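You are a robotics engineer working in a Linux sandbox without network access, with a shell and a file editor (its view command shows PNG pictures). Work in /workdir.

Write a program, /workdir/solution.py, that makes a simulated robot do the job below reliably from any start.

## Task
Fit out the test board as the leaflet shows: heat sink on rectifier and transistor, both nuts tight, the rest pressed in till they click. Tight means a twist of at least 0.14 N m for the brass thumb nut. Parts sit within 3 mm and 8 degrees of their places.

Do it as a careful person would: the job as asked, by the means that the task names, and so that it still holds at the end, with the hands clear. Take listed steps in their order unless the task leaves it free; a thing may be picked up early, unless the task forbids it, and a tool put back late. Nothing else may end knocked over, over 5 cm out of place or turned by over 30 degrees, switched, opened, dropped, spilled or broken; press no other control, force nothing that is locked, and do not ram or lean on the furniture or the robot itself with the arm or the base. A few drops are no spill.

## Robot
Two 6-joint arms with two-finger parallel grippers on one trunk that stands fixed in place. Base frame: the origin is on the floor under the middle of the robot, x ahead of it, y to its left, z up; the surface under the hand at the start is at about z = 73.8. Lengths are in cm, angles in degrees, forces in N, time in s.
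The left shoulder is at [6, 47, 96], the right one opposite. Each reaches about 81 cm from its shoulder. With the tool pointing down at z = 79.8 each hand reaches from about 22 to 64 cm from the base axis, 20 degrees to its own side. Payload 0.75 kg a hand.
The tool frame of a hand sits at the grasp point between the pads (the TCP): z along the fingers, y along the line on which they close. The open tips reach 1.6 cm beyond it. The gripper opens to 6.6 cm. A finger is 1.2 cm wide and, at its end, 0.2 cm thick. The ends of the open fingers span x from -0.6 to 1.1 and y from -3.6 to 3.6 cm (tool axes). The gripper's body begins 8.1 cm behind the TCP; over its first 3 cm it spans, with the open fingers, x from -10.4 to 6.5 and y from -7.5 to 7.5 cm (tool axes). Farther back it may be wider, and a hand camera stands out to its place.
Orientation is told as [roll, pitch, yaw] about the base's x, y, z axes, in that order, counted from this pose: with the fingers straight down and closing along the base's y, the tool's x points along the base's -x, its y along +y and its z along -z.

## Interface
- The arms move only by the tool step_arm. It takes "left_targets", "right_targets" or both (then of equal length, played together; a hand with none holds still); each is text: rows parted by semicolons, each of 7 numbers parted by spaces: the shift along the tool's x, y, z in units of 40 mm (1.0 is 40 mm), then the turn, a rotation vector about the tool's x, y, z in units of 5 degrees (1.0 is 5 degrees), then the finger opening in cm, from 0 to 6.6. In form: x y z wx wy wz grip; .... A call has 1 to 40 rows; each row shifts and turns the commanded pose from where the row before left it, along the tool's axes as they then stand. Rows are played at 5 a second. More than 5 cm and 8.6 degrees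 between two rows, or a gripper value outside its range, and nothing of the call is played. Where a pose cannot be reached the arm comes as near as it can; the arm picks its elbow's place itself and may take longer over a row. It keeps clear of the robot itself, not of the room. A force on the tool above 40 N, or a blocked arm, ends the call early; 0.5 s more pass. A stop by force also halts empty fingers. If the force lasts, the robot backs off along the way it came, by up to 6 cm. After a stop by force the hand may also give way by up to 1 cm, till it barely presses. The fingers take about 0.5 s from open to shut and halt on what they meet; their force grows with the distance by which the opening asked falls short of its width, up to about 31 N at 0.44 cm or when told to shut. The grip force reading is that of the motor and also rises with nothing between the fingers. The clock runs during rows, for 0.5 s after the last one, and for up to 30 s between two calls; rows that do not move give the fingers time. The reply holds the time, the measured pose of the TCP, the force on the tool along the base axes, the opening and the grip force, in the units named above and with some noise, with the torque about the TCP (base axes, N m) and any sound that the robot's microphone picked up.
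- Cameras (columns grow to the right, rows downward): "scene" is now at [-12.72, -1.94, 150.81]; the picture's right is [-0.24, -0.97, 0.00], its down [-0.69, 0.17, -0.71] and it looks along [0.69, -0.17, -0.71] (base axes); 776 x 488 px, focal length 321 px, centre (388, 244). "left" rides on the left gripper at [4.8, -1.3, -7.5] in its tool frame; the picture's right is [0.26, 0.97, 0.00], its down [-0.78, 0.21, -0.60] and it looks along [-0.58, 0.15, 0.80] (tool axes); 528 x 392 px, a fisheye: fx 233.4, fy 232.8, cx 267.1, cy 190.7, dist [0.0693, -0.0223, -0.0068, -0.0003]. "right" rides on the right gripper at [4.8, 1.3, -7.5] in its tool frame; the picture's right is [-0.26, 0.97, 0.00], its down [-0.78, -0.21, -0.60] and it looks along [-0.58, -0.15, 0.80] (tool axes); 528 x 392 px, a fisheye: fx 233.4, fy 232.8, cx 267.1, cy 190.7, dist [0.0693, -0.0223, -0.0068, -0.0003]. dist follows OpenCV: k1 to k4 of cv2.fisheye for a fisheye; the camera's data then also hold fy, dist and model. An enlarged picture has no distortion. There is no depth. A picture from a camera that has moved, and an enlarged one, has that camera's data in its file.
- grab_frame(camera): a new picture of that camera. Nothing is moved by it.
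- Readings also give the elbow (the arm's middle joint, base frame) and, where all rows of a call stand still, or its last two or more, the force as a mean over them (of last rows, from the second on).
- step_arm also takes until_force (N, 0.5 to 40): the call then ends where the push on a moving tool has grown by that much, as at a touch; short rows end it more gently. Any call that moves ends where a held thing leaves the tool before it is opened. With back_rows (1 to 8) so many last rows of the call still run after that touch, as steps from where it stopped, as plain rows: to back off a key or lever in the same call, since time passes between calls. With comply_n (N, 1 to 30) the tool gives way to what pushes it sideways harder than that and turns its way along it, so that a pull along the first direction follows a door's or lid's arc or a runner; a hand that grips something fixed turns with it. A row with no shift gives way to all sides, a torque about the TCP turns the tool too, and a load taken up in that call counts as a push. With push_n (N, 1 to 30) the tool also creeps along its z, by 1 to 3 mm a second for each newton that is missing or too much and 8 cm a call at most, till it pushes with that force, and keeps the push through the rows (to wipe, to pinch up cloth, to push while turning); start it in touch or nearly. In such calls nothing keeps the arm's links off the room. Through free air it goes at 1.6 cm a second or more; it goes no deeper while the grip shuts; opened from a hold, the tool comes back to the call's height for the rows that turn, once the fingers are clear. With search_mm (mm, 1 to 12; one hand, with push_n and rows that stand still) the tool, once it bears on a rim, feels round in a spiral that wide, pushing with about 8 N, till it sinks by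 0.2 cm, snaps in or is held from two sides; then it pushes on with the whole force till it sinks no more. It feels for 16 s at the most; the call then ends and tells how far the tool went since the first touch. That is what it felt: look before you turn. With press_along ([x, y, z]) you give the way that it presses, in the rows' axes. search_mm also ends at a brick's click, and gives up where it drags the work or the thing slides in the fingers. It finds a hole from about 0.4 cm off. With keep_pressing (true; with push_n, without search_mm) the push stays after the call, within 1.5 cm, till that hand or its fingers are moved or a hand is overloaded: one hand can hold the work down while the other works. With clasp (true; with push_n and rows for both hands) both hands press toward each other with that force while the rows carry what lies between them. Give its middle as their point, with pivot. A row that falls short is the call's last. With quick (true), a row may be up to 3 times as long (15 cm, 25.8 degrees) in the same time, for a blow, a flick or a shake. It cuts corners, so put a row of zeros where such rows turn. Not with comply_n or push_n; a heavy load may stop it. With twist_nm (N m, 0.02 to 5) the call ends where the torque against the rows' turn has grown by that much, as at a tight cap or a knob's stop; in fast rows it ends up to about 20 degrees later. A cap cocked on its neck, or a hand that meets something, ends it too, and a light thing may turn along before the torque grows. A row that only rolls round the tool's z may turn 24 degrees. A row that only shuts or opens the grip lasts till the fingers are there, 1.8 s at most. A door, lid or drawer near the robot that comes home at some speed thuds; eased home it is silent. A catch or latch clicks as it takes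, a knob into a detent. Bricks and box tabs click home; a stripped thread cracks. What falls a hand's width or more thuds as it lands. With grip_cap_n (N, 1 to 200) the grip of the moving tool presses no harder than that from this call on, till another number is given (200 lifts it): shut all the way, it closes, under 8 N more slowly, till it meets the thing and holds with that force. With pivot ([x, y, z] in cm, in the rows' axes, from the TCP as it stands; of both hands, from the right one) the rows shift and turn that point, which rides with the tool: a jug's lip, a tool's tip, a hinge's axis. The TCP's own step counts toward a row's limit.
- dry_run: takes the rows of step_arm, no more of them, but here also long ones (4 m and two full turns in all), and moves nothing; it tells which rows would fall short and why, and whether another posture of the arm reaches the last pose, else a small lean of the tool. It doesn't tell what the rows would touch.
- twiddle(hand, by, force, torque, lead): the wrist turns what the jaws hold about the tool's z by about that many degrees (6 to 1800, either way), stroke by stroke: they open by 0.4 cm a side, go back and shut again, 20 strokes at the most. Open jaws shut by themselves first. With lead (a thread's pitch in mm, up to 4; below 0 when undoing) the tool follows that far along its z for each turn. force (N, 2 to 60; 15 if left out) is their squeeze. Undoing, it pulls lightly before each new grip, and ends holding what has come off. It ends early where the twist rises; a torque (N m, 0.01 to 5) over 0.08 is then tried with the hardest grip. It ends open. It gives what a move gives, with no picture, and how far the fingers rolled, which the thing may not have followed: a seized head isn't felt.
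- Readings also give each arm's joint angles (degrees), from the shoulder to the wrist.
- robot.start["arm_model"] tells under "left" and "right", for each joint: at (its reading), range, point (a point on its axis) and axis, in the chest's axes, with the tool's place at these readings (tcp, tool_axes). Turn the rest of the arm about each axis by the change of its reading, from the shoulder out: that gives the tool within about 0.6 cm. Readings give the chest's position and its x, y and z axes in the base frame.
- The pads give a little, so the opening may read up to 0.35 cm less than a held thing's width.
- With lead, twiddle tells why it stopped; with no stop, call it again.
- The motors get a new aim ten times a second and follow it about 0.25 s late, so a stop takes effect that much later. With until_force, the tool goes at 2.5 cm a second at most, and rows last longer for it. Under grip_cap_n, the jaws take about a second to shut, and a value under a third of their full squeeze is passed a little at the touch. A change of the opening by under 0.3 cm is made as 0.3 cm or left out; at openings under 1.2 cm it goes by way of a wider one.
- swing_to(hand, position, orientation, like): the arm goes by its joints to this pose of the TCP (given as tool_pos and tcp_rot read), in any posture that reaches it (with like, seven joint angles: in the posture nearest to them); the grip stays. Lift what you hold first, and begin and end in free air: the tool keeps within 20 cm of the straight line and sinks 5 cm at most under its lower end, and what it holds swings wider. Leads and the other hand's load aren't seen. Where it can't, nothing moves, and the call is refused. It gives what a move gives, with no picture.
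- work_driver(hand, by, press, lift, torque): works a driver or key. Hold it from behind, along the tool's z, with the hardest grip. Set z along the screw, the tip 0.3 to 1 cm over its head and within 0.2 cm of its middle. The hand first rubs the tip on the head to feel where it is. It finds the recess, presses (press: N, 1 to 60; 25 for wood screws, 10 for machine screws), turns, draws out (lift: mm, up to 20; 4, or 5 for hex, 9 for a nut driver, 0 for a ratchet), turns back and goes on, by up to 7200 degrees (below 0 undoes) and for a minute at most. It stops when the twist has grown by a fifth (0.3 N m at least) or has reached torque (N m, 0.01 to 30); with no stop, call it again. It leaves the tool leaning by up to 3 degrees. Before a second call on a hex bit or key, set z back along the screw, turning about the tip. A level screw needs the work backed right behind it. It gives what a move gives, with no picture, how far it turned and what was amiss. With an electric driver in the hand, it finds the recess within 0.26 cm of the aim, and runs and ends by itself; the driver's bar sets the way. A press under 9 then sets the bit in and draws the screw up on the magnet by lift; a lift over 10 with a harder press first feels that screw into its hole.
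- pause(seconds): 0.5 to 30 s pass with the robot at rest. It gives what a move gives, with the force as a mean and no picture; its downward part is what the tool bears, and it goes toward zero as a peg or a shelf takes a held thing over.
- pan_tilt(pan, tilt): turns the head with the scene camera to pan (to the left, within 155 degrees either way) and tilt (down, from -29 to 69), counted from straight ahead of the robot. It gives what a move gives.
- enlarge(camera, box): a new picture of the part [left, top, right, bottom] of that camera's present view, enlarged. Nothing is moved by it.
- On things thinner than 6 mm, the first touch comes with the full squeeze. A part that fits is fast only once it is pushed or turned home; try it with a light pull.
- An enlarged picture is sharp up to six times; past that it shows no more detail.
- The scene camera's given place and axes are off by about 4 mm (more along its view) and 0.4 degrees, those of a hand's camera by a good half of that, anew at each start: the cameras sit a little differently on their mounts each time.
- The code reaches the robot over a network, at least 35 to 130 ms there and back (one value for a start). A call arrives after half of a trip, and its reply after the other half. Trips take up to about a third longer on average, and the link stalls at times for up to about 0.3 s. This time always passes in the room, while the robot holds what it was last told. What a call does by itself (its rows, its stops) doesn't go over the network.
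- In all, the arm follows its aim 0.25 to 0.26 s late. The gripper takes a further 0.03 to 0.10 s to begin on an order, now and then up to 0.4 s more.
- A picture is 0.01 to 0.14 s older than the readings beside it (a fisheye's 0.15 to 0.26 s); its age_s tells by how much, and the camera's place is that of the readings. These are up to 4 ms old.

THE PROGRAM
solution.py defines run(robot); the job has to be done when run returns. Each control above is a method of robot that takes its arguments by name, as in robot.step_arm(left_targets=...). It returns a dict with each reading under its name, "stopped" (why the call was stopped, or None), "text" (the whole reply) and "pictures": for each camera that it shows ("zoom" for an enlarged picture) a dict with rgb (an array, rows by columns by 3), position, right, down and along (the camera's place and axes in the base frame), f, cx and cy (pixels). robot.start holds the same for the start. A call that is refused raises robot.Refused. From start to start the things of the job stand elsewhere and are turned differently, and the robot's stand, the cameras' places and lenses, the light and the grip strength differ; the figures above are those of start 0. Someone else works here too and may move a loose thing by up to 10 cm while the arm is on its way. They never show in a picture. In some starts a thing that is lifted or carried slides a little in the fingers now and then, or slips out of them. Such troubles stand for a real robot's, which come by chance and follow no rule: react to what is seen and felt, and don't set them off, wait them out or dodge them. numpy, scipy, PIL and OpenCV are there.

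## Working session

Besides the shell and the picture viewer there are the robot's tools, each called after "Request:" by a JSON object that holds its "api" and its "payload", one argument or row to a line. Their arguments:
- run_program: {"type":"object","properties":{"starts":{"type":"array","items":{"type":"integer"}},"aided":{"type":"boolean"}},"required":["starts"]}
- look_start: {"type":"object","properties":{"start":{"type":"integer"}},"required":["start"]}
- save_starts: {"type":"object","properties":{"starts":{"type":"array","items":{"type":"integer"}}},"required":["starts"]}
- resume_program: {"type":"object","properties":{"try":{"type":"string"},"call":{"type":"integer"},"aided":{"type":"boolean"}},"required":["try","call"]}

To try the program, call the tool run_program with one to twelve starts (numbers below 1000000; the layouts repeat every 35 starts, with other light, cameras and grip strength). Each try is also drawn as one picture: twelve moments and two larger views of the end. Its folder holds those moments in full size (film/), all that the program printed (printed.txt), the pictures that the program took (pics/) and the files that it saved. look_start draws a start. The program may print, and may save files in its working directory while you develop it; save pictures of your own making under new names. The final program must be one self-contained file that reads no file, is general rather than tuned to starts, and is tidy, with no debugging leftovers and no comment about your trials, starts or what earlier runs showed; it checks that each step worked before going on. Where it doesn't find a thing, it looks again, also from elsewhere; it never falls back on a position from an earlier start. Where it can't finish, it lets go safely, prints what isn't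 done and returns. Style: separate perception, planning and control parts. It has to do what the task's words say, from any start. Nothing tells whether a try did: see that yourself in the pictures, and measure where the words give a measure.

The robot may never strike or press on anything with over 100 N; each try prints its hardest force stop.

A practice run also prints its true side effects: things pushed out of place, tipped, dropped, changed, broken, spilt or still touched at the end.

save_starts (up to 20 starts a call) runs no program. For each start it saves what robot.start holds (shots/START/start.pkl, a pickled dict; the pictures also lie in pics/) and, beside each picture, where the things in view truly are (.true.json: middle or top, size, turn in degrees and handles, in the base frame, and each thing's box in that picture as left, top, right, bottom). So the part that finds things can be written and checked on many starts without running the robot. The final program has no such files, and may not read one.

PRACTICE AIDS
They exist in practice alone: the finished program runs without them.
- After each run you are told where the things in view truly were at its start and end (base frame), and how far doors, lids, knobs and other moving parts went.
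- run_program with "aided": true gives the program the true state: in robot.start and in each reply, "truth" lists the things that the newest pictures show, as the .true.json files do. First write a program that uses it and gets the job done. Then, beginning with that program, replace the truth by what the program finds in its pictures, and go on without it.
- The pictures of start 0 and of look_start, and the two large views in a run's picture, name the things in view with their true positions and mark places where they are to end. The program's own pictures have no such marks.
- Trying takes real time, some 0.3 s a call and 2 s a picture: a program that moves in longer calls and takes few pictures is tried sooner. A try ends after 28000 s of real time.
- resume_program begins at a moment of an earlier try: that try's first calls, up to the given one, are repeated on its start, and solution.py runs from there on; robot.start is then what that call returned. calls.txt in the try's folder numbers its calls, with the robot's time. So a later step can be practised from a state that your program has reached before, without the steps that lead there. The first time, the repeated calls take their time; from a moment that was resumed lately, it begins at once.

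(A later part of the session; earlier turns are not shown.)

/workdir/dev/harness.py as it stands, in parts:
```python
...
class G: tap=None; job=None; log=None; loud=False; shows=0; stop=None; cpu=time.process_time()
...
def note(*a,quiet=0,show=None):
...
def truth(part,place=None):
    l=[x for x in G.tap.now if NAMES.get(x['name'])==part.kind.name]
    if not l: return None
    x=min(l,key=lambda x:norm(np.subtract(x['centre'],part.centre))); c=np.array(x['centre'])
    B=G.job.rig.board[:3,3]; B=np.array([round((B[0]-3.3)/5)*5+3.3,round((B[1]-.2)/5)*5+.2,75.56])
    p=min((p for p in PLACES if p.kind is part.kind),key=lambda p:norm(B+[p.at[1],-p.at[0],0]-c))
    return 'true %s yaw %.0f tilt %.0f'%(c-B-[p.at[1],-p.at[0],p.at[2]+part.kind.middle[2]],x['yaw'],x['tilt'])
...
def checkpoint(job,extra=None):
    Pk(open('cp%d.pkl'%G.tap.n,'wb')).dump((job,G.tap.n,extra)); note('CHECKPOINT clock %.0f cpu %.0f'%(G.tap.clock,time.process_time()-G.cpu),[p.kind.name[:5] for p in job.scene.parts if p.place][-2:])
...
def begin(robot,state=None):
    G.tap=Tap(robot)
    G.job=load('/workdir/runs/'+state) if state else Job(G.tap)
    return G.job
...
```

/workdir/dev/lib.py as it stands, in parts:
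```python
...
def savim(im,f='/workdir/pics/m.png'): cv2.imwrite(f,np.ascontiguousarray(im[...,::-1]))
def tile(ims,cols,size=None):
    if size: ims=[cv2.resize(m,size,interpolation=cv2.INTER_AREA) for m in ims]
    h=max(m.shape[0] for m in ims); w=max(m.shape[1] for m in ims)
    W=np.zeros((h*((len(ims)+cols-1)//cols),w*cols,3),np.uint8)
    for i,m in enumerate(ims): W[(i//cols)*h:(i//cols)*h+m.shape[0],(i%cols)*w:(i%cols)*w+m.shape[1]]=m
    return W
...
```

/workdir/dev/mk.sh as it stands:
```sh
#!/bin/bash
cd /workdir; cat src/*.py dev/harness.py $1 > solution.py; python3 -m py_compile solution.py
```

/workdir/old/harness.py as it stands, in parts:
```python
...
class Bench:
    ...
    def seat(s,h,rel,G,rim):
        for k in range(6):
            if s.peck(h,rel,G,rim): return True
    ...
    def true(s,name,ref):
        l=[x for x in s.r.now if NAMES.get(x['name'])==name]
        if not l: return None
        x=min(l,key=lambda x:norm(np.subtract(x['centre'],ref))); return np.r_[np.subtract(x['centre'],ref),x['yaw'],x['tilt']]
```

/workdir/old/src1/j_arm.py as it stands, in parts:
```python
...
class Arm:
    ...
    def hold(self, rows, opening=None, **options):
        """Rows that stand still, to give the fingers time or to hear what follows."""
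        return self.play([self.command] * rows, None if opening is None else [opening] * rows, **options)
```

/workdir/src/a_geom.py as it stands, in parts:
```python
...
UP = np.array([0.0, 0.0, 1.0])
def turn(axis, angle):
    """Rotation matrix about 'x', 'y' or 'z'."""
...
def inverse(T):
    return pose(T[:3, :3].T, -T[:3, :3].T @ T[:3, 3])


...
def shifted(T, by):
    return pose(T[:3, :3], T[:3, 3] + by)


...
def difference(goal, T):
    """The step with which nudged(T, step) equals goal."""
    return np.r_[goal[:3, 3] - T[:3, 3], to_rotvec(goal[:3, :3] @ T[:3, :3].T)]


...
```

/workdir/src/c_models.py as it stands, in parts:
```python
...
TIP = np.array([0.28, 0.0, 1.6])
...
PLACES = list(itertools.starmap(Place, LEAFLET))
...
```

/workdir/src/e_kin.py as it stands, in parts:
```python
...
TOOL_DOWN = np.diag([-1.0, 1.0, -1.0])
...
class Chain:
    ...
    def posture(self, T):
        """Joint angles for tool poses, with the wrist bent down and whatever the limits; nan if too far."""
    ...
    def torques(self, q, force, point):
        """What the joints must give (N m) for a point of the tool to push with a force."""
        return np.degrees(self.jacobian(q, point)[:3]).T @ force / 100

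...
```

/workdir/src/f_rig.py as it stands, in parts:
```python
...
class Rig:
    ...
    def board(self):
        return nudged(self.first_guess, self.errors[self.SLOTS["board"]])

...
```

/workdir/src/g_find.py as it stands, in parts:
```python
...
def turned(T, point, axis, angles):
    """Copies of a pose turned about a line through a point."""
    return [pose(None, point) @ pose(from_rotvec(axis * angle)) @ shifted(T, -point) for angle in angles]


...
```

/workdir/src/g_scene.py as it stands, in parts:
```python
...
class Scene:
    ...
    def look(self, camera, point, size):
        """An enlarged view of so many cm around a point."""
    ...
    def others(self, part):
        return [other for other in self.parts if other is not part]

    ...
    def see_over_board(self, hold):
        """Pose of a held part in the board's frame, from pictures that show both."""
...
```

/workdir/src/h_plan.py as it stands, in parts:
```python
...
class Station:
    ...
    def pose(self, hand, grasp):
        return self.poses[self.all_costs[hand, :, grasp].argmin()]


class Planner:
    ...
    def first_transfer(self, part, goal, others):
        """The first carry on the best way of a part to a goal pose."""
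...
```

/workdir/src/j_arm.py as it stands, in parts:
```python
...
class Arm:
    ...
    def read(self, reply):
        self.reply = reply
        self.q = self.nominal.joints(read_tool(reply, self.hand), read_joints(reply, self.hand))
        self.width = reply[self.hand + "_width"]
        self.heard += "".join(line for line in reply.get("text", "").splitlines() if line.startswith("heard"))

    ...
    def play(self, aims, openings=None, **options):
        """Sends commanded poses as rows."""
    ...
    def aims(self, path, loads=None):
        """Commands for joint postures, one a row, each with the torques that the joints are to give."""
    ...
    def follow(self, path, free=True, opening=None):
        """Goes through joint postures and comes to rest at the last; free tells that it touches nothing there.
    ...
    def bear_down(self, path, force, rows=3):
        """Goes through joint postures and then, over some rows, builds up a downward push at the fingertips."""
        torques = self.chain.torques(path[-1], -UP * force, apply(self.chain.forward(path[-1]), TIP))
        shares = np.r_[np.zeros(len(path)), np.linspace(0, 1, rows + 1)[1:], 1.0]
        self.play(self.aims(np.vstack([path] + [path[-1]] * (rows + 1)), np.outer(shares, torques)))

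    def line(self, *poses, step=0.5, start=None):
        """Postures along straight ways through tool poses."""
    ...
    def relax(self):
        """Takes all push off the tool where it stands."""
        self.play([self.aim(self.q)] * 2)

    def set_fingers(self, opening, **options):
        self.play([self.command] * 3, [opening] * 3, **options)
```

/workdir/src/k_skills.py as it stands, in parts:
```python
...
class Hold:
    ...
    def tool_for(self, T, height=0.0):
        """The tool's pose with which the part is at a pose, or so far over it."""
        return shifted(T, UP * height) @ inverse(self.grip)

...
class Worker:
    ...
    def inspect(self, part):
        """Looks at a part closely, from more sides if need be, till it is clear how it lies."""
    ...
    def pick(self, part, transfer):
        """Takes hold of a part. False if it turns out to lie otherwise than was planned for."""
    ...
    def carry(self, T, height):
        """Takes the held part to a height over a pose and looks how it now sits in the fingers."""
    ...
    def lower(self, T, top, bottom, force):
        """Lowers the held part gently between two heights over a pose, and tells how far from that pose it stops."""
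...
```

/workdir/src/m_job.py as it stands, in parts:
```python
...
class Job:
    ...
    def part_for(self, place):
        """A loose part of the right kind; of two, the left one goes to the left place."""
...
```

```bash
cd /workdir; grep -v "seen\| board " runs/025_start14/log.txt | cut -c1-170; grep -v "seen\| board " runs/025_start2/log.txt | cut -c1-170
```

```text
46 survey: missing []
46 CHECKPOINT clock 110 cpu 12 []
48 examine rectifier merit 0.75 sup 0.96 sure 1.0 [-0.07  0.14  0.11] 
48 plan rectifier right final cost 3.3 w 2.8 lean 39 40 room 33 6
50 examine rectifier merit 0.74 sup 0.95 sure 1.0 [-0.05  0.03  0.00] 
51 arrive [-0.00  0.02 -0.01] [ 0.04  0.08 -0.19]
52 width 2.7 2.8
54 in hand [ 0.04  0.01 -0.07 -0.11  0.36 -0.57] sup 0.98 len 11.6
56 in hand [ 0.01  0.00 -0.01 -0.03  0.09 -0.28] sup 0.98 len 11.6
58  peck [ 0.45 -0.01] -> [ 0.64 -0.02] z -0.04 [-0.16 -0.89  0.47] true [ 0.60 -0.00  0.34] yaw 0 tilt 2
59  peck [0.00 0.00] -> [-0.01 -0.08] z -0.39 [-0.52 -0.89  0.69] true [ 0.00 -0.00  0.04] yaw 0 tilt 1
60  sink 2.5 [ 0.05 -0.00 -0.05  0.21 -0.06 -0.30]  true [ 0.00 -0.00  0.04] yaw -1 tilt 1
64 in place [ 0.02 -0.01  0.02 -0.01  0.46 -0.31] sup 0.98 len 8.8
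64 CHECKPOINT clock 157 cpu 14 ['recti']
67 examine transistor merit 0.72 sup 0.91 sure 1.0 [ 0.09 -0.07  0.00] [np.float64(0.29)]
67 plan transistor left final cost 2.0 w 2.4 lean 20 20 room 26 8
69 examine transistor merit 0.77 sup 0.99 sure 1.0 [-0.01  0.02  0.04] 
70 arrive [-0.03 -0.05  0.10] [ 0.02 -0.16  0.09]
71 width 2.28 2.4
73 in hand [-0.00 -0.01 -0.04 -0.05 -0.17  0.39] sup 0.98 len 7.6
75 in hand [-0.01  0.01  0.03 -0.02  0.29 -0.11] sup 0.99 len 7.6
77  peck [-0.45 -0.00] -> [-0.31 -0.14] z 0.00 [-0.12 -0.55 -0.18] true [-0.30 -0.10  0.44] yaw 90 tilt 0
78  peck [0.00 0.00] -> [-0.02 -0.00] z -0.40 [-0.08 -0.37 -0.14] true [0.00 0.00 0.04] yaw 90 tilt 0
79  sink 2.5 [ 0.03  0.01 -0.03  0.27 -0.19 -0.12]  true [0.00 0.00 0.04] yaw 90 tilt 0
83 in place [-0.01  0.00 -0.15  0.11 -1.77 -0.07] sup 0.99 len 8.5
83 CHECKPOINT clock 200 cpu 15 ['trans', 'recti']
86 examine heat sink merit 0.56 sup 0.90 sure 9.0 [-0.03  0.10  0.11] 
86 plan heat sink left final cost 1.6 w 3.6 lean 14 15 room 13 11
89 examine heat sink merit 0.64 sup 0.91 sure 9.0 [-0.04 -0.18  0.08] 
90 arrive [ 0.02 -0.04  0.02] [-0.17 -0.13  0.02]
91 width 3.53 3.6
93 in hand [ 0.15 -0.00 -0.07 -0.61 -0.92  0.03] sup 0.92 len 116.2
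95 in hand [-0.01 -0.00  0.02  0.15 -0.31 -0.01] sup 0.90 len 116.0
97  peck [-0.45 -0.00] -> [-0.25 -0.09] z -0.01 [-0.46 -0.41  0.22] true [-0.30  0.00  1.39] yaw -90 tilt 1
98  peck [0.00 0.00] -> [0.06 0.15] z -0.02 [-0.27 -0.10  0.02] true [0.00 0.20 1.39] yaw -90 tilt 0
99  peck [0.00 0.00] -> [-0.10  0.04] z -0.73 [ 0.13 -0.28 -0.15] true [-0.10  0.10  0.69] yaw -90 tilt 1
100  sink 2.5 [ 0.20 -0.05  0.01 -0.25 -0.48 -0.03]  true [ 0.10  0.00 -0.01] yaw -90 tilt 1
104 in place [-0.01  0.08 -0.01 -0.37  1.11 -0.16] sup 0.88 len 120.4
104 CHECKPOINT clock 254 cpu 17 ['recti', 'heat ']
44 survey: missing []
44 CHECKPOINT clock 106 cpu 13 []
46 examine transistor merit 0.69 sup 0.93 sure 1.0 [-0.01 -0.00  0.04] [np.float64(0.46)]
46 plan transistor left final cost 7.4 w 4.2 lean 51 50 room 21 1
48 examine transistor merit 0.65 sup 0.97 sure 0.9 [0.13 0.14 0.03] 
51 arrive [-0.16 -0.11  0.00] [-0.03  0.05  0.12]
52 width 4.16 4.24
54 in hand [-0.03  0.05 -0.04 -0.16 -1.62  0.91] sup 0.96 len 14.3
54 would collide or not reach
56 in hand [-0.04  0.02  0.02  0.02  1.31 -0.66] sup 0.94 len 14.3
58  peck [0.24 0.38] -> [0.44 0.43] z 0.01 [-0.51 -0.09  0.66] true [0.60 0.50 0.44] yaw 90 tilt 0
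59  peck [0.00 0.00] -> [ 0.06 -0.25] z 0.01 [-0.77 -0.53  0.33] true [ 0.20 -0.20  0.44] yaw 90 tilt 1
60  peck [0.00 0.00] -> [0.19 0.10] z -0.01 [-0.49 -0.16  0.57] true [0.30 0.10 0.34] yaw 90 tilt 1
61  peck [-0.04  0.00] -> [-0.14  0.03] z -0.32 [-0.32 -0.23 -0.00] true [0.00 0.00 0.04] yaw 90 tilt 1
62  sink 2.5 [ 0.01 -0.01  0.03 -0.21 -0.28 -0.23]  true [0.00 0.00 0.04] yaw 90 tilt 1
66 in place [ 0.01  0.04 -0.04 -0.27 -0.02 -0.85] sup 0.96 len 11.1
66 CHECKPOINT clock 167 cpu 14 ['trans']
69 examine rectifier merit 0.76 sup 0.92 sure 1.0 [0.02 0.09 0.06] 
69 MISHAP no way is found to take the rectifier to its place ['bring', 'first_transfer']
69 CHECKPOINT clock 179 cpu 15 ['trans']
76 survey: missing []
76 MISHAP no way is found to take the rectifier to its place ['bring', 'first_transfer']
76 CHECKPOINT clock 184 cpu 24 ['trans']
```

```bash
cd /workdir; cat > dev/x2.py <<'E'
def run(robot):
    job=begin(robot,'025_start14/cp104.pkl'); G.loud=True; w=job.worker
    place=PLACES[3]; part=job.part_for(place); w.inspect(part)
    tr=job.planner.first_transfer(part,job.rig.board@place.pose,job.scene.others(part)); w.pick(part,tr)
    goal=inverse(job.rig.board)@tr.end; hold=w.hold; arm=hold.arm; seat=job.rig.board@goal
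    w.carry(seat,place.entry+1.6)
    arm.follow(arm.line(shifted(arm.tool,UP*.3),hold.tool_for(seat,place.entry+.6))); hold.follow()
    fit=job.scene.see_over_board(hold); seat=part.pose@inverse(fit.pose)@goal; checkpoint(job,seat)
    for aim in ([.45,0,0],[0,.3,0],[0,0,0],[0,0,0],[0,0,0],[0,0,0]):
        off=w.lower(shifted(seat,aim),place.entry+.4,place.entry-.35,2.5)+aim; note('peck',off,difference(part.pose,seat)[3:],truth(part))
    checkpoint(job,seat)
E
dev/mk.sh dev/x2.py
```

```text
(no output)
```

Request:
{"api": "resume_program", "payload": {
  "try": "runs/025_start14",
  "call": 104,
  "aided": true
}}

```text
start 14: the program ran to its end; ended at 293 s after 18 calls; force stops 0; side effects: tb nut is still touched; picture: runs/026_start14/film.png
truly, at the start (base frame, cm): bridge rectifier middle [28.7, -30.6, 74.4], turned 1.0 degrees; power transistor middle [39.7, 23.4, 74.4], turned -58.0 degrees; long heat sink middle [29.3, -8.2, 75.0], turned -107.0 degrees; choke coil middle [41.0, -36.5, 74.7], turned -5.0 degrees; black box capacitor middle [36.7, -14.9, 74.6], turned 19.0 degrees; black box capacitor middle [24.0, 24.5, 74.6], turned -116.0 degrees; grey box capacitor middle [34.9, -29.0, 74.9], turned 171.0 degrees; small transformer middle [30.4, -21.1, 75.1], turned 116.0 degrees; yellow box capacitor middle [36.0, 17.7, 74.4], turned 108.0 degrees; plug-in relay middle [28.2, -45.4, 74.5], turned 35.0 degrees; blue can capacitor middle [31.1, 26.3, 74.6], turned 51.0 degrees; blue can capacitor middle [43.7, -19.3, 74.6], turned -171.0 degrees; purple can capacitor middle [32.0, 13.7, 74.4], turned 118.0 degrees; fuse carrier middle [46.6, -41.6, 74.1], turned -107.0 degrees; control card middle [35.7, -46.5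, 73.9], turned -59.0 degrees; round buzzer middle [35.2, -24.6, 74.5], turned 2.0 degrees
truly, at the end (base frame, cm): bridge rectifier middle [49.3, 5.6, 76.2], turned 0.0 degrees; power transistor middle [49.3, 1.2, 76.2], turned 90.0 degrees; long heat sink middle [49.4, 3.2, 78.0], turned -90.0 degrees; choke coil middle [41.0, -36.5, 74.7], turned -5.0 degrees; black box capacitor middle [36.7, -14.9, 74.6], turned 19.0 degrees; black box capacitor middle [24.0, 24.5, 74.6], turned -116.0 degrees; grey box capacitor middle [34.9, -29.0, 74.9], turned 171.0 degrees; small transformer middle [30.4, -21.1, 75.1], turned 116.0 degrees; yellow box capacitor middle [36.0, 17.7, 74.4], turned 108.0 degrees; plug-in relay middle [28.2, -45.4, 74.5], turned 35.0 degrees; blue can capacitor middle [31.1, 26.3, 74.6], turned 51.0 degrees; blue can capacitor middle [43.7, -19.3, 74.6], turned -171.0 degrees; purple can capacitor middle [32.0, 13.7, 74.4], turned 118.0 degrees; fuse carrier middle [46.6, -41.6, 74.1], turned -107.0 degrees; control card middle [35.7, -46.5, 73.9], turned -59.0 degrees; round buzzer middle [35.2, -24.6, 74.5], turned 2.0 degrees
106 examine nut merit 0.81 sup 0.92 sure 9.0 [ 0.10  0.03 -0.03] 
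106 plan nut left final cost 1.5 w 2.1 lean 2 5 room 33 15
108 examine nut merit 0.82 sup 0.94 sure 9.0 [-0.03 -0.06  0.03] 
110 arrive [-0.02  0.10 -0.06] [0.25 0.23 0.08]
111 width 1.98 2.1
113 in hand [ 0.00  0.03  0.02 -0.01 -0.05  0.00] sup 0.94 len 6.4
115 in hand [-0.01 -0.01  0.03 -0.02  0.72 -0.04] sup 0.95 len 6.6
116 over board [-0.00 -0.00 -0.02 -0.05 -0.06  0.01] sd [0.03 0.03 0.08] sup 0.71 len 11.2
116 CHECKPOINT clock 272 cpu 1 ['recti', 'heat ']
117 peck [0.53 0.02 0.97] [-0.12 -0.49 -0.17]
118 peck [-0.01  0.14  0.55] [-0.19 -0.24  0.08]
119 peck [0.07 0.01 0.84] [-0.04 -0.20  0.03]
120 peck [ 0.12 -0.26  0.97] [-0.58 -0.39 -0.14]
121 peck [0.16 0.01 0.90] [-0.12 -0.18  0.03]
122 peck [-0.02  0.15  0.55] [ 0.23  0.17 -0.19]
122 CHECKPOINT clock 292 cpu 1 ['recti', 'heat ']
```

```bash
cd /workdir; cat > dev/x3.py <<'E'
def run(robot):
    job=begin(robot,'026_start14/cp122.pkl'); G.loud=True; w=job.worker; seat=G.extra
    hold=w.hold; arm=hold.arm; part=hold.part
    job.scene.look('right',np.array([30,-44,74.]),2); job.scene.look('scene',part.centre,5); job.scene.look('left',part.centre,4); print([x['name'] for x in G.tap.now],arm.q)
    def rep(t): hold.follow(); note(t,difference(part.pose,seat),'M',arm.reply['left_moment'],'F',arm.reply['left_ft_force'],truth(part))
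    c=part.pose[:3,3].copy()
    arm.bear_down(arm.line(shifted(arm.tool,-UP*.3),step=.15),3); rep('push')
    for k in range(3):
        for i in range(3):
            T=arm.tool; c=part.pose[:3,3]; q0=arm.q
            path=arm.chain.posture(np.array([shifted(U,-UP*.1) for U in turned(T,c,UP,np.linspace(0,-40,7)[1:])]))
            tau=arm.chain.torques(path[-1],-UP*2.5,c)
            arm.play(arm.aims(np.vstack([path,path[-1:]]),[tau]*7)); rep('turn lag %s'%(path[-1]-arm.q))
        arm.relax(); arm.set_fingers(2.9); rep('open')
        T=arm.tool; arm.follow(arm.chain.posture(np.array(turned(T,c,UP,np.linspace(0,120,17)[1:])))); arm.set_fingers(0); rep('regrip')
    job.scene.look('scene',part.centre,8); checkpoint(job,seat)
E
dev/mk.sh dev/x3.py
```

```text
(no output)
```

Request:
{"api": "resume_program", "payload": {
  "try": "runs/026_start14",
  "call": 122,
  "aided": true
}}

```text
start 14: the program ran to its end; ended at 339 s after 26 calls; force stops 0; side effects: tb nut is still touched; picture: runs/027_start14/film.png
truly, at the start (base frame, cm): bridge rectifier middle [28.7, -30.6, 74.4], turned 1.0 degrees; power transistor middle [39.7, 23.4, 74.4], turned -58.0 degrees; long heat sink middle [29.3, -8.2, 75.0], turned -107.0 degrees; choke coil middle [41.0, -36.5, 74.7], turned -5.0 degrees; black box capacitor middle [36.7, -14.9, 74.6], turned 19.0 degrees; black box capacitor middle [24.0, 24.5, 74.6], turned -116.0 degrees; grey box capacitor middle [34.9, -29.0, 74.9], turned 171.0 degrees; small transformer middle [30.4, -21.1, 75.1], turned 116.0 degrees; yellow box capacitor middle [36.0, 17.7, 74.4], turned 108.0 degrees; plug-in relay middle [28.2, -45.4, 74.5], turned 35.0 degrees; blue can capacitor middle [31.1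, 26.3, 74.6], turned 51.0 degrees; blue can capacitor middle [43.7, -19.3, 74.6], turned -171.0 degrees; purple can capacitor middle [32.0, 13.7, 74.4], turned 118.0 degrees; fuse carrier middle [46.6, -41.6, 74.1], turned -107.0 degrees; control card middle [35.7, -46.5, 73.9], turned -59.0 degrees; round buzzer middle [35.2, -24.6, 74.5], turned 2.0 degrees
truly, at the end (base frame, cm): bridge rectifier middle [49.3, 5.6, 76.2], turned 0.0 degrees; power transistor middle [49.3, 1.2, 76.2], turned 90.0 degrees; long heat sink middle [49.4, 3.2, 78.0], turned -90.0 degrees; choke coil middle [41.0, -36.5, 74.7], turned -5.0 degrees; black box capacitor middle [36.7, -14.9, 74.6], turned 19.0 degrees; black box capacitor middle [24.0, 24.5, 74.6], turned -116.0 degrees; grey box capacitor middle [34.9, -29.0, 74.9], turned 171.0 degrees; small transformer middle [30.4, -21.1, 75.1], turned 116.0 degrees; yellow box capacitor middle [36.0, 17.7, 74.4], turned 108.0 degrees; plug-in relay middle [28.2, -45.4, 74.5], turned 35.0 degrees; blue can capacitor middle [31.1, 26.3, 74.6], turned 51.0 degrees; blue can capacitor middle [43.7, -19.3, 74.6], turned -171.0 degrees; purple can capacitor middle [32.0, 13.7, 74.4], turned 118.0 degrees; fuse carrier middle [46.6, -41.6, 74.1], turned -107.0 degrees; control card middle [35.7, -46.5, 73.9], turned -59.0 degrees; round buzzer middle [35.2, -24.6, 74.5], turned 2.0 degrees
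  0.17 -0.18] M [0.02, 0.19, -0.02] F [1.4, -0.6, 10.3] true [0.00 0.00 0.54] yaw -100 tilt 0
127 turn lag [ 0.05 -0.09  0.36 -0.10 -0.27 -0.00] [  0.03   0.12   0.53   0.14   0.13 -40.13] M [-0.11, -0.14, 0.1] F [-7.8, 6.4, 3.1] true [0.00 0.00 0.54] yaw -140 tilt 0
128 turn lag [-0.01  0.58 -0.96  0.04  0.84 -0.18] [  0.09   0.08   0.52   0.24  -0.41 -79.92] M [0.01, -0.02, 0.06] F [-10.8, 9.5, 3.0] true [0.00 0.00 0.54] yaw 180 tilt 0
129 turn lag [-0.02 -1.56  3.28 -0.04 -2.06 -0.03] [   0.12   -0.00    0.51   -0.08   -0.15 -119.94] M [0.02, -0.04, 0.09] F [-9.7, 8.7, 4.7] true [0.00 0.00 0.54] yaw 140 tilt 0
131 open [   0.15   -0.13    0.50   -0.19   -0.55 -119.92] M [0.01, -0.07, 0.01] F [-2.3, 1.7, -1.3] true [0.00 0.00 0.54] yaw 139 tilt 0
133 regrip [-0.01  0.28  0.25  0.52  0.00 -0.28] M [0.14, 0.25, -0.06] F [6.8, -5.8, 1.2] true [0.00 0.00 0.54] yaw 139 tilt 0
134 turn lag [ 0.02 -0.04  0.28  0.17  0.05 -0.20] [  0.16   0.25   0.25   0.56  -0.51 -40.09] M [0.09, 0.06, 0.06] F [4.3, -4.3, 4.5] true [0.00 0.00 0.54] yaw 99 tilt 0
135 turn lag [-0.16 -0.42  1.03  0.26 -0.54 -0.29] [  0.22   0.12   0.25   0.66  -0.78 -80.01] M [0.0, 0.16, 0.07] F [4.3, -2.8, 5.1] true [0.00 0.00 0.54] yaw 58 tilt 0
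136 turn lag [-0.11 -0.54  1.26 -0.03 -0.59 -0.37] [   0.24   -0.06    0.23    0.44   -1.20 -119.77] M [0.0, 0.14, 0.17] F [1.2, -0.9, 3.6] true [0.00 0.00 0.54] yaw 18 tilt 0
138 open [   0.24   -0.10    0.23    0.47   -1.22 -119.74] M [0.09, 0.05, 0.01] F [2.2, -1.8, 0.2] true [0.00 0.00 0.54] yaw 18 tilt 0
140 regrip [-0.02  0.26 -0.18  1.71  0.75 -0.24] M [0.14, 0.06, 0.04] F [2.0, -2.7, -0.1] true [0.00 0.00 0.54] yaw 46 tilt 0
141 turn lag [ 0.09  0.51 -0.80 -0.05  0.94  0.13] [  0.13   0.23  -0.18   1.63  -0.49 -40.22] M [0.13, 0.08, 0.12] F [-6.9, 4.1, 0.2] true [0.00 0.00 0.54] yaw 6 tilt 0
142 turn lag [-0.04  0.37 -0.57  0.03  0.83 -0.15] [  0.24   0.10  -0.20   1.50  -1.76 -80.08] M [0.03, -0.02, 0.13] F [-9.2, 7.3, 1.2] true [0.00 0.00 0.54] yaw -34 tilt 0
143 turn lag [-0.10 -0.76  1.68 -0.09 -1.09  0.15] [   0.22   -0.06   -0.21    0.72   -2.26 -120.32] M [-0.08, -0.12, 0.09] F [-10.9, 9.7, 1.8] true [0.00 0.00 0.54] yaw -74 tilt 0
145 open [   0.24   -0.19   -0.00    0.51   -2.54 -120.30] M [0.07, 0.02, 0.08] F [0.1, -1.6, -0.6] true [0.00 0.00 0.54] yaw -75 tilt 0
147 regrip [-0.00  0.18  0.03  2.67  0.24 -0.77] M [-0.1, 0.0, 0.02] F [-9.5, 6.8, 1.5] true [0.00 0.00 0.54] yaw -14 tilt 0
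148 CHECKPOINT clock 339 cpu 0 ['recti', 'heat ']
```

```bash
cd /workdir; cat > dev/x4.py <<'E'
def run(robot):
    job=begin(robot,'026_start14/cp122.pkl'); G.loud=True; w=job.worker; seat=G.extra
    hold=w.hold; arm=hold.arm; part=hold.part
    job.scene.look('right',np.array([30,-44,74.]),2); job.scene.look('scene',part.centre,5); job.scene.look('left',part.centre,4)
    c=seat[:3,3]; 
    def tool(a,h,lean=10):
        az=math.degrees(math.atan2(*(c-arm.chain.shoulder)[1::-1])); R=turn('z',a+az)@TOOL_DOWN
        return pose(R,c+UP*(h+.7)-R@TIP)
    def rep(t,a,h): note(t,difference(arm.tool,tool(a,h)),'Mz',arm.reply['left_moment'][2],'g',arm.reply['left_grasp_force'],(truth(part) or '')[15:])
    q=arm.chain.posture(np.array([tool(a,.5) for a in (-150,0,150)])); print(q,arm.q)
    arm.relax(); arm.set_fingers(3.3); h=.54; tot=0
    a0=difference(arm.tool,tool(0,h))[5]
    for k in range(10):
        arm.follow(arm.chain.posture(np.array([tool(a,h) for a in np.linspace(a0,150,int(abs(150-a0)/8)+2)]))); arm.set_fingers(0)
        if k>5: rep('grip',150,h)
        n=1 if k<7 else 3
        if k==7: checkpoint(job,(seat,h))
        for i in range(n):
            A=np.linspace(150-300/n*i,150-300/n*(i+1),int(38/n)+1)[1:]; H=h-(150-A)/360*.08
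            path=arm.chain.posture(np.array([tool(a,max(x,0)) for a,x in zip(A,H)])); tau=arm.chain.torques(path[-1],-UP*2,c)
            arm.play(arm.aims(path,[tau]*len(path))); rep('turn',A[-1],max(H[-1],0))
        h=max(H[-1],0); a0=-150; arm.play([arm.aim(path[-1])]*2); arm.set_fingers(3.3)
    job.scene.look('scene',part.centre,8); job.scene.look('left',part.centre,4); checkpoint(job,seat)
E
dev/mk.sh dev/x4.py
```

```text
(no output)
```

Request:
{"api": "resume_program", "payload": {
  "try": "runs/026_start14",
  "call": 122,
  "aided": true
}}

```text
start 14: the program ran to its end; ended at 538 s after 72 calls; force stops 0; side effects: none; picture: runs/028_start14/film.png
truly, at the start (base frame, cm): bridge rectifier middle [28.7, -30.6, 74.4], turned 1.0 degrees; power transistor middle [39.7, 23.4, 74.4], turned -58.0 degrees; long heat sink middle [29.3, -8.2, 75.0], turned -107.0 degrees; choke coil middle [41.0, -36.5, 74.7], turned -5.0 degrees; black box capacitor middle [36.7, -14.9, 74.6], turned 19.0 degrees; black box capacitor middle [24.0, 24.5, 74.6], turned -116.0 degrees; grey box capacitor middle [34.9, -29.0, 74.9], turned 171.0 degrees; small transformer middle [30.4, -21.1, 75.1], turned 116.0 degrees; yellow box capacitor middle [36.0, 17.7, 74.4], turned 108.0 degrees; plug-in relay middle [28.2, -45.4, 74.5], turned 35.0 degrees; blue can capacitor middle [31.1, 26.3, 74.6], turned 51.0 degrees; blue can capacitor middle [43.7, -19.3, 74.6], turned -171.0 degrees; purple can capacitor middle [32.0, 13.7, 74.4], turned 118.0 degrees; fuse carrier middle [46.6, -41.6, 74.1], turned -107.0 degrees; control card middle [35.7, -46.5, 73.9], turned -59.0 degrees; round buzzer middle [35.2, -24.6, 74.5], turned 2.0 degrees
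truly, at the end (base frame, cm): bridge rectifier middle [49.3, 5.5, 76.2], turned 0.0 degrees; power transistor middle [49.3, 1.2, 76.2], turned 90.0 degrees; long heat sink middle [49.3, 3.3, 78.4], turned -90.0 degrees; choke coil middle [41.0, -36.5, 74.7], turned -5.0 degrees; black box capacitor middle [36.7, -14.9, 74.6], turned 19.0 degrees; black box capacitor middle [24.0, 24.5, 74.6], turned -116.0 degrees; grey box capacitor middle [34.9, -29.0, 74.9], turned 171.0 degrees; small transformer middle [30.4, -21.1, 75.1], turned 116.0 degrees; yellow box capacitor middle [36.0, 17.7, 74.4], turned 108.0 degrees; plug-in relay middle [28.2, -45.4, 74.5], turned 35.0 degrees; blue can capacitor middle [31.1, 26.3, 74.6], turned 51.0 degrees; blue can capacitor middle [43.7, -19.3, 74.6], turned -171.0 degrees; purple can capacitor middle [32.0, 13.7, 74.4], turned 118.0 degrees; fuse carrier middle [46.6, -41.6, 74.1], turned -107.0 degrees; control card middle [35.7, -46.5, 73.9], turned -59.0 degrees; round buzzer middle [35.2, -24.6, 74.5], turned 2.0 degrees
[[  41.90   58.54   44.35   -1.67   78.18 -150.81]
 [  41.76   60.39   40.68   -1.67   80.00   -0.95]
 [  41.62   58.54   44.35   -1.67   78.18  148.91]] [ 40.24  55.57  50.36   1.71  72.72 127.83]
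130 turn [-0.22 -0.76  0.56 -0.77 -0.31 -0.16] Mz 0.09 g 22.5  0.54] yaw -146 tilt 0
136 turn [ 0.05  0.06 -0.21 -0.26 -0.12  0.37] Mz 0.12 g 32.8  0.54] yaw -87 tilt 0
142 turn [ 0.08  0.04 -0.14  0.04  0.13  0.65] Mz 0.13 g 33.3  0.44] yaw -26 tilt 0
148 turn [-0.02  0.07 -0.22  0.11  0.17  0.37] Mz 0.12 g 32.8  0.34] yaw 35 tilt 0
154 turn [ 0.16  0.01 -0.18  0.35  0.05  0.03] Mz 0.09 g 33.0  0.34] yaw 95 tilt 0
160 turn [ 0.19  0.02 -0.27 -0.06 -0.07  0.36] Mz 0.05 g 33.3  0.24] yaw 155 tilt 0
165 grip [ 0.03 -0.04 -0.24  0.40  0.36  0.04] Mz 0.01 g 32.4  0.24] yaw 155 tilt 0
166 turn [ 0.07  0.02 -0.24  0.08  0.21  0.15] Mz 0.05 g 33.2  0.14] yaw -145 tilt 0
171 grip [ 0.03 -0.02 -0.31  0.38  0.14 -0.18] Mz -0.02 g 33.1  0.14] yaw -145 tilt 0
171 CHECKPOINT clock 459 cpu 0 ['recti', 'heat ']
172 turn [-0.06  0.03 -0.31  0.23  0.56  0.30] Mz 0.09 g 33.4  0.14] yaw 116 tilt 0
173 turn [ 0.00  0.13 -0.31  0.19  0.31  0.25] Mz 0.09 g 33.2  0.14] yaw 15 tilt 0
174 turn [ 0.08  0.04 -0.31  0.22  0.26 -0.03] Mz 0.12 g 33.2  0.14] yaw -85 tilt 0
179 grip [ 0.10 -0.22  0.13  0.42  0.28 -0.12] Mz -0.01 g 33.1  0.14] yaw -84 tilt 0
180 turn [-0.22 -0.01  0.09  0.11  0.45 -0.07] Mz 0.1 g 33.1  0.04] yaw 176 tilt 0
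181 turn [0.04 0.31 0.04 0.44 0.33 0.63] Mz 0.14 g 32.9  0.04] yaw 76 tilt 0
182 turn [ 0.24  0.00  0.02 -0.23 -0.15  0.25] Mz 0.11 g 33.2  0.04] yaw -24 tilt 0
187 grip [ 0.08 -0.15 -0.18  0.32  0.31 -0.23] Mz 0.01 g 33.6  0.04] yaw -23 tilt 0
188 turn [-0.17  0.02 -0.20  0.14  0.35 -0.06] Mz 0.09 g 33.0  0.04] yaw -124 tilt 0
189 turn [ 0.01  0.25 -0.22  0.45  0.30  0.34] Mz 0.13 g 32.7  0.04] yaw 137 tilt 0
190 turn [ 0.18  0.02 -0.27 -0.15  0.08  0.56] Mz 0.09 g 33.1 00 -0.06] yaw 37 tilt 0
194 CHECKPOINT clock 538 cpu 1 ['recti', 'heat ']
```

```bash
cd /workdir; ls runs/028_start14/pics | tail -5; python3 - <<'E'
exec(open('/workdir/dev/lib.py').read())
fs=sorted(glob.glob('/workdir/runs/028_start14/pics/*.png'))[-2:]
savim(tile([cv2.imread(f)[...,::-1] for f in fs],2))
for f in sorted(glob.glob('/workdir/runs/028_start14/pics/*.true.json'))[-1:]: print(open(f).read()[:1500])
E
```

```text
158_zoom.png
236_zoom.json
236_zoom.png
237_zoom.json
237_zoom.png
```

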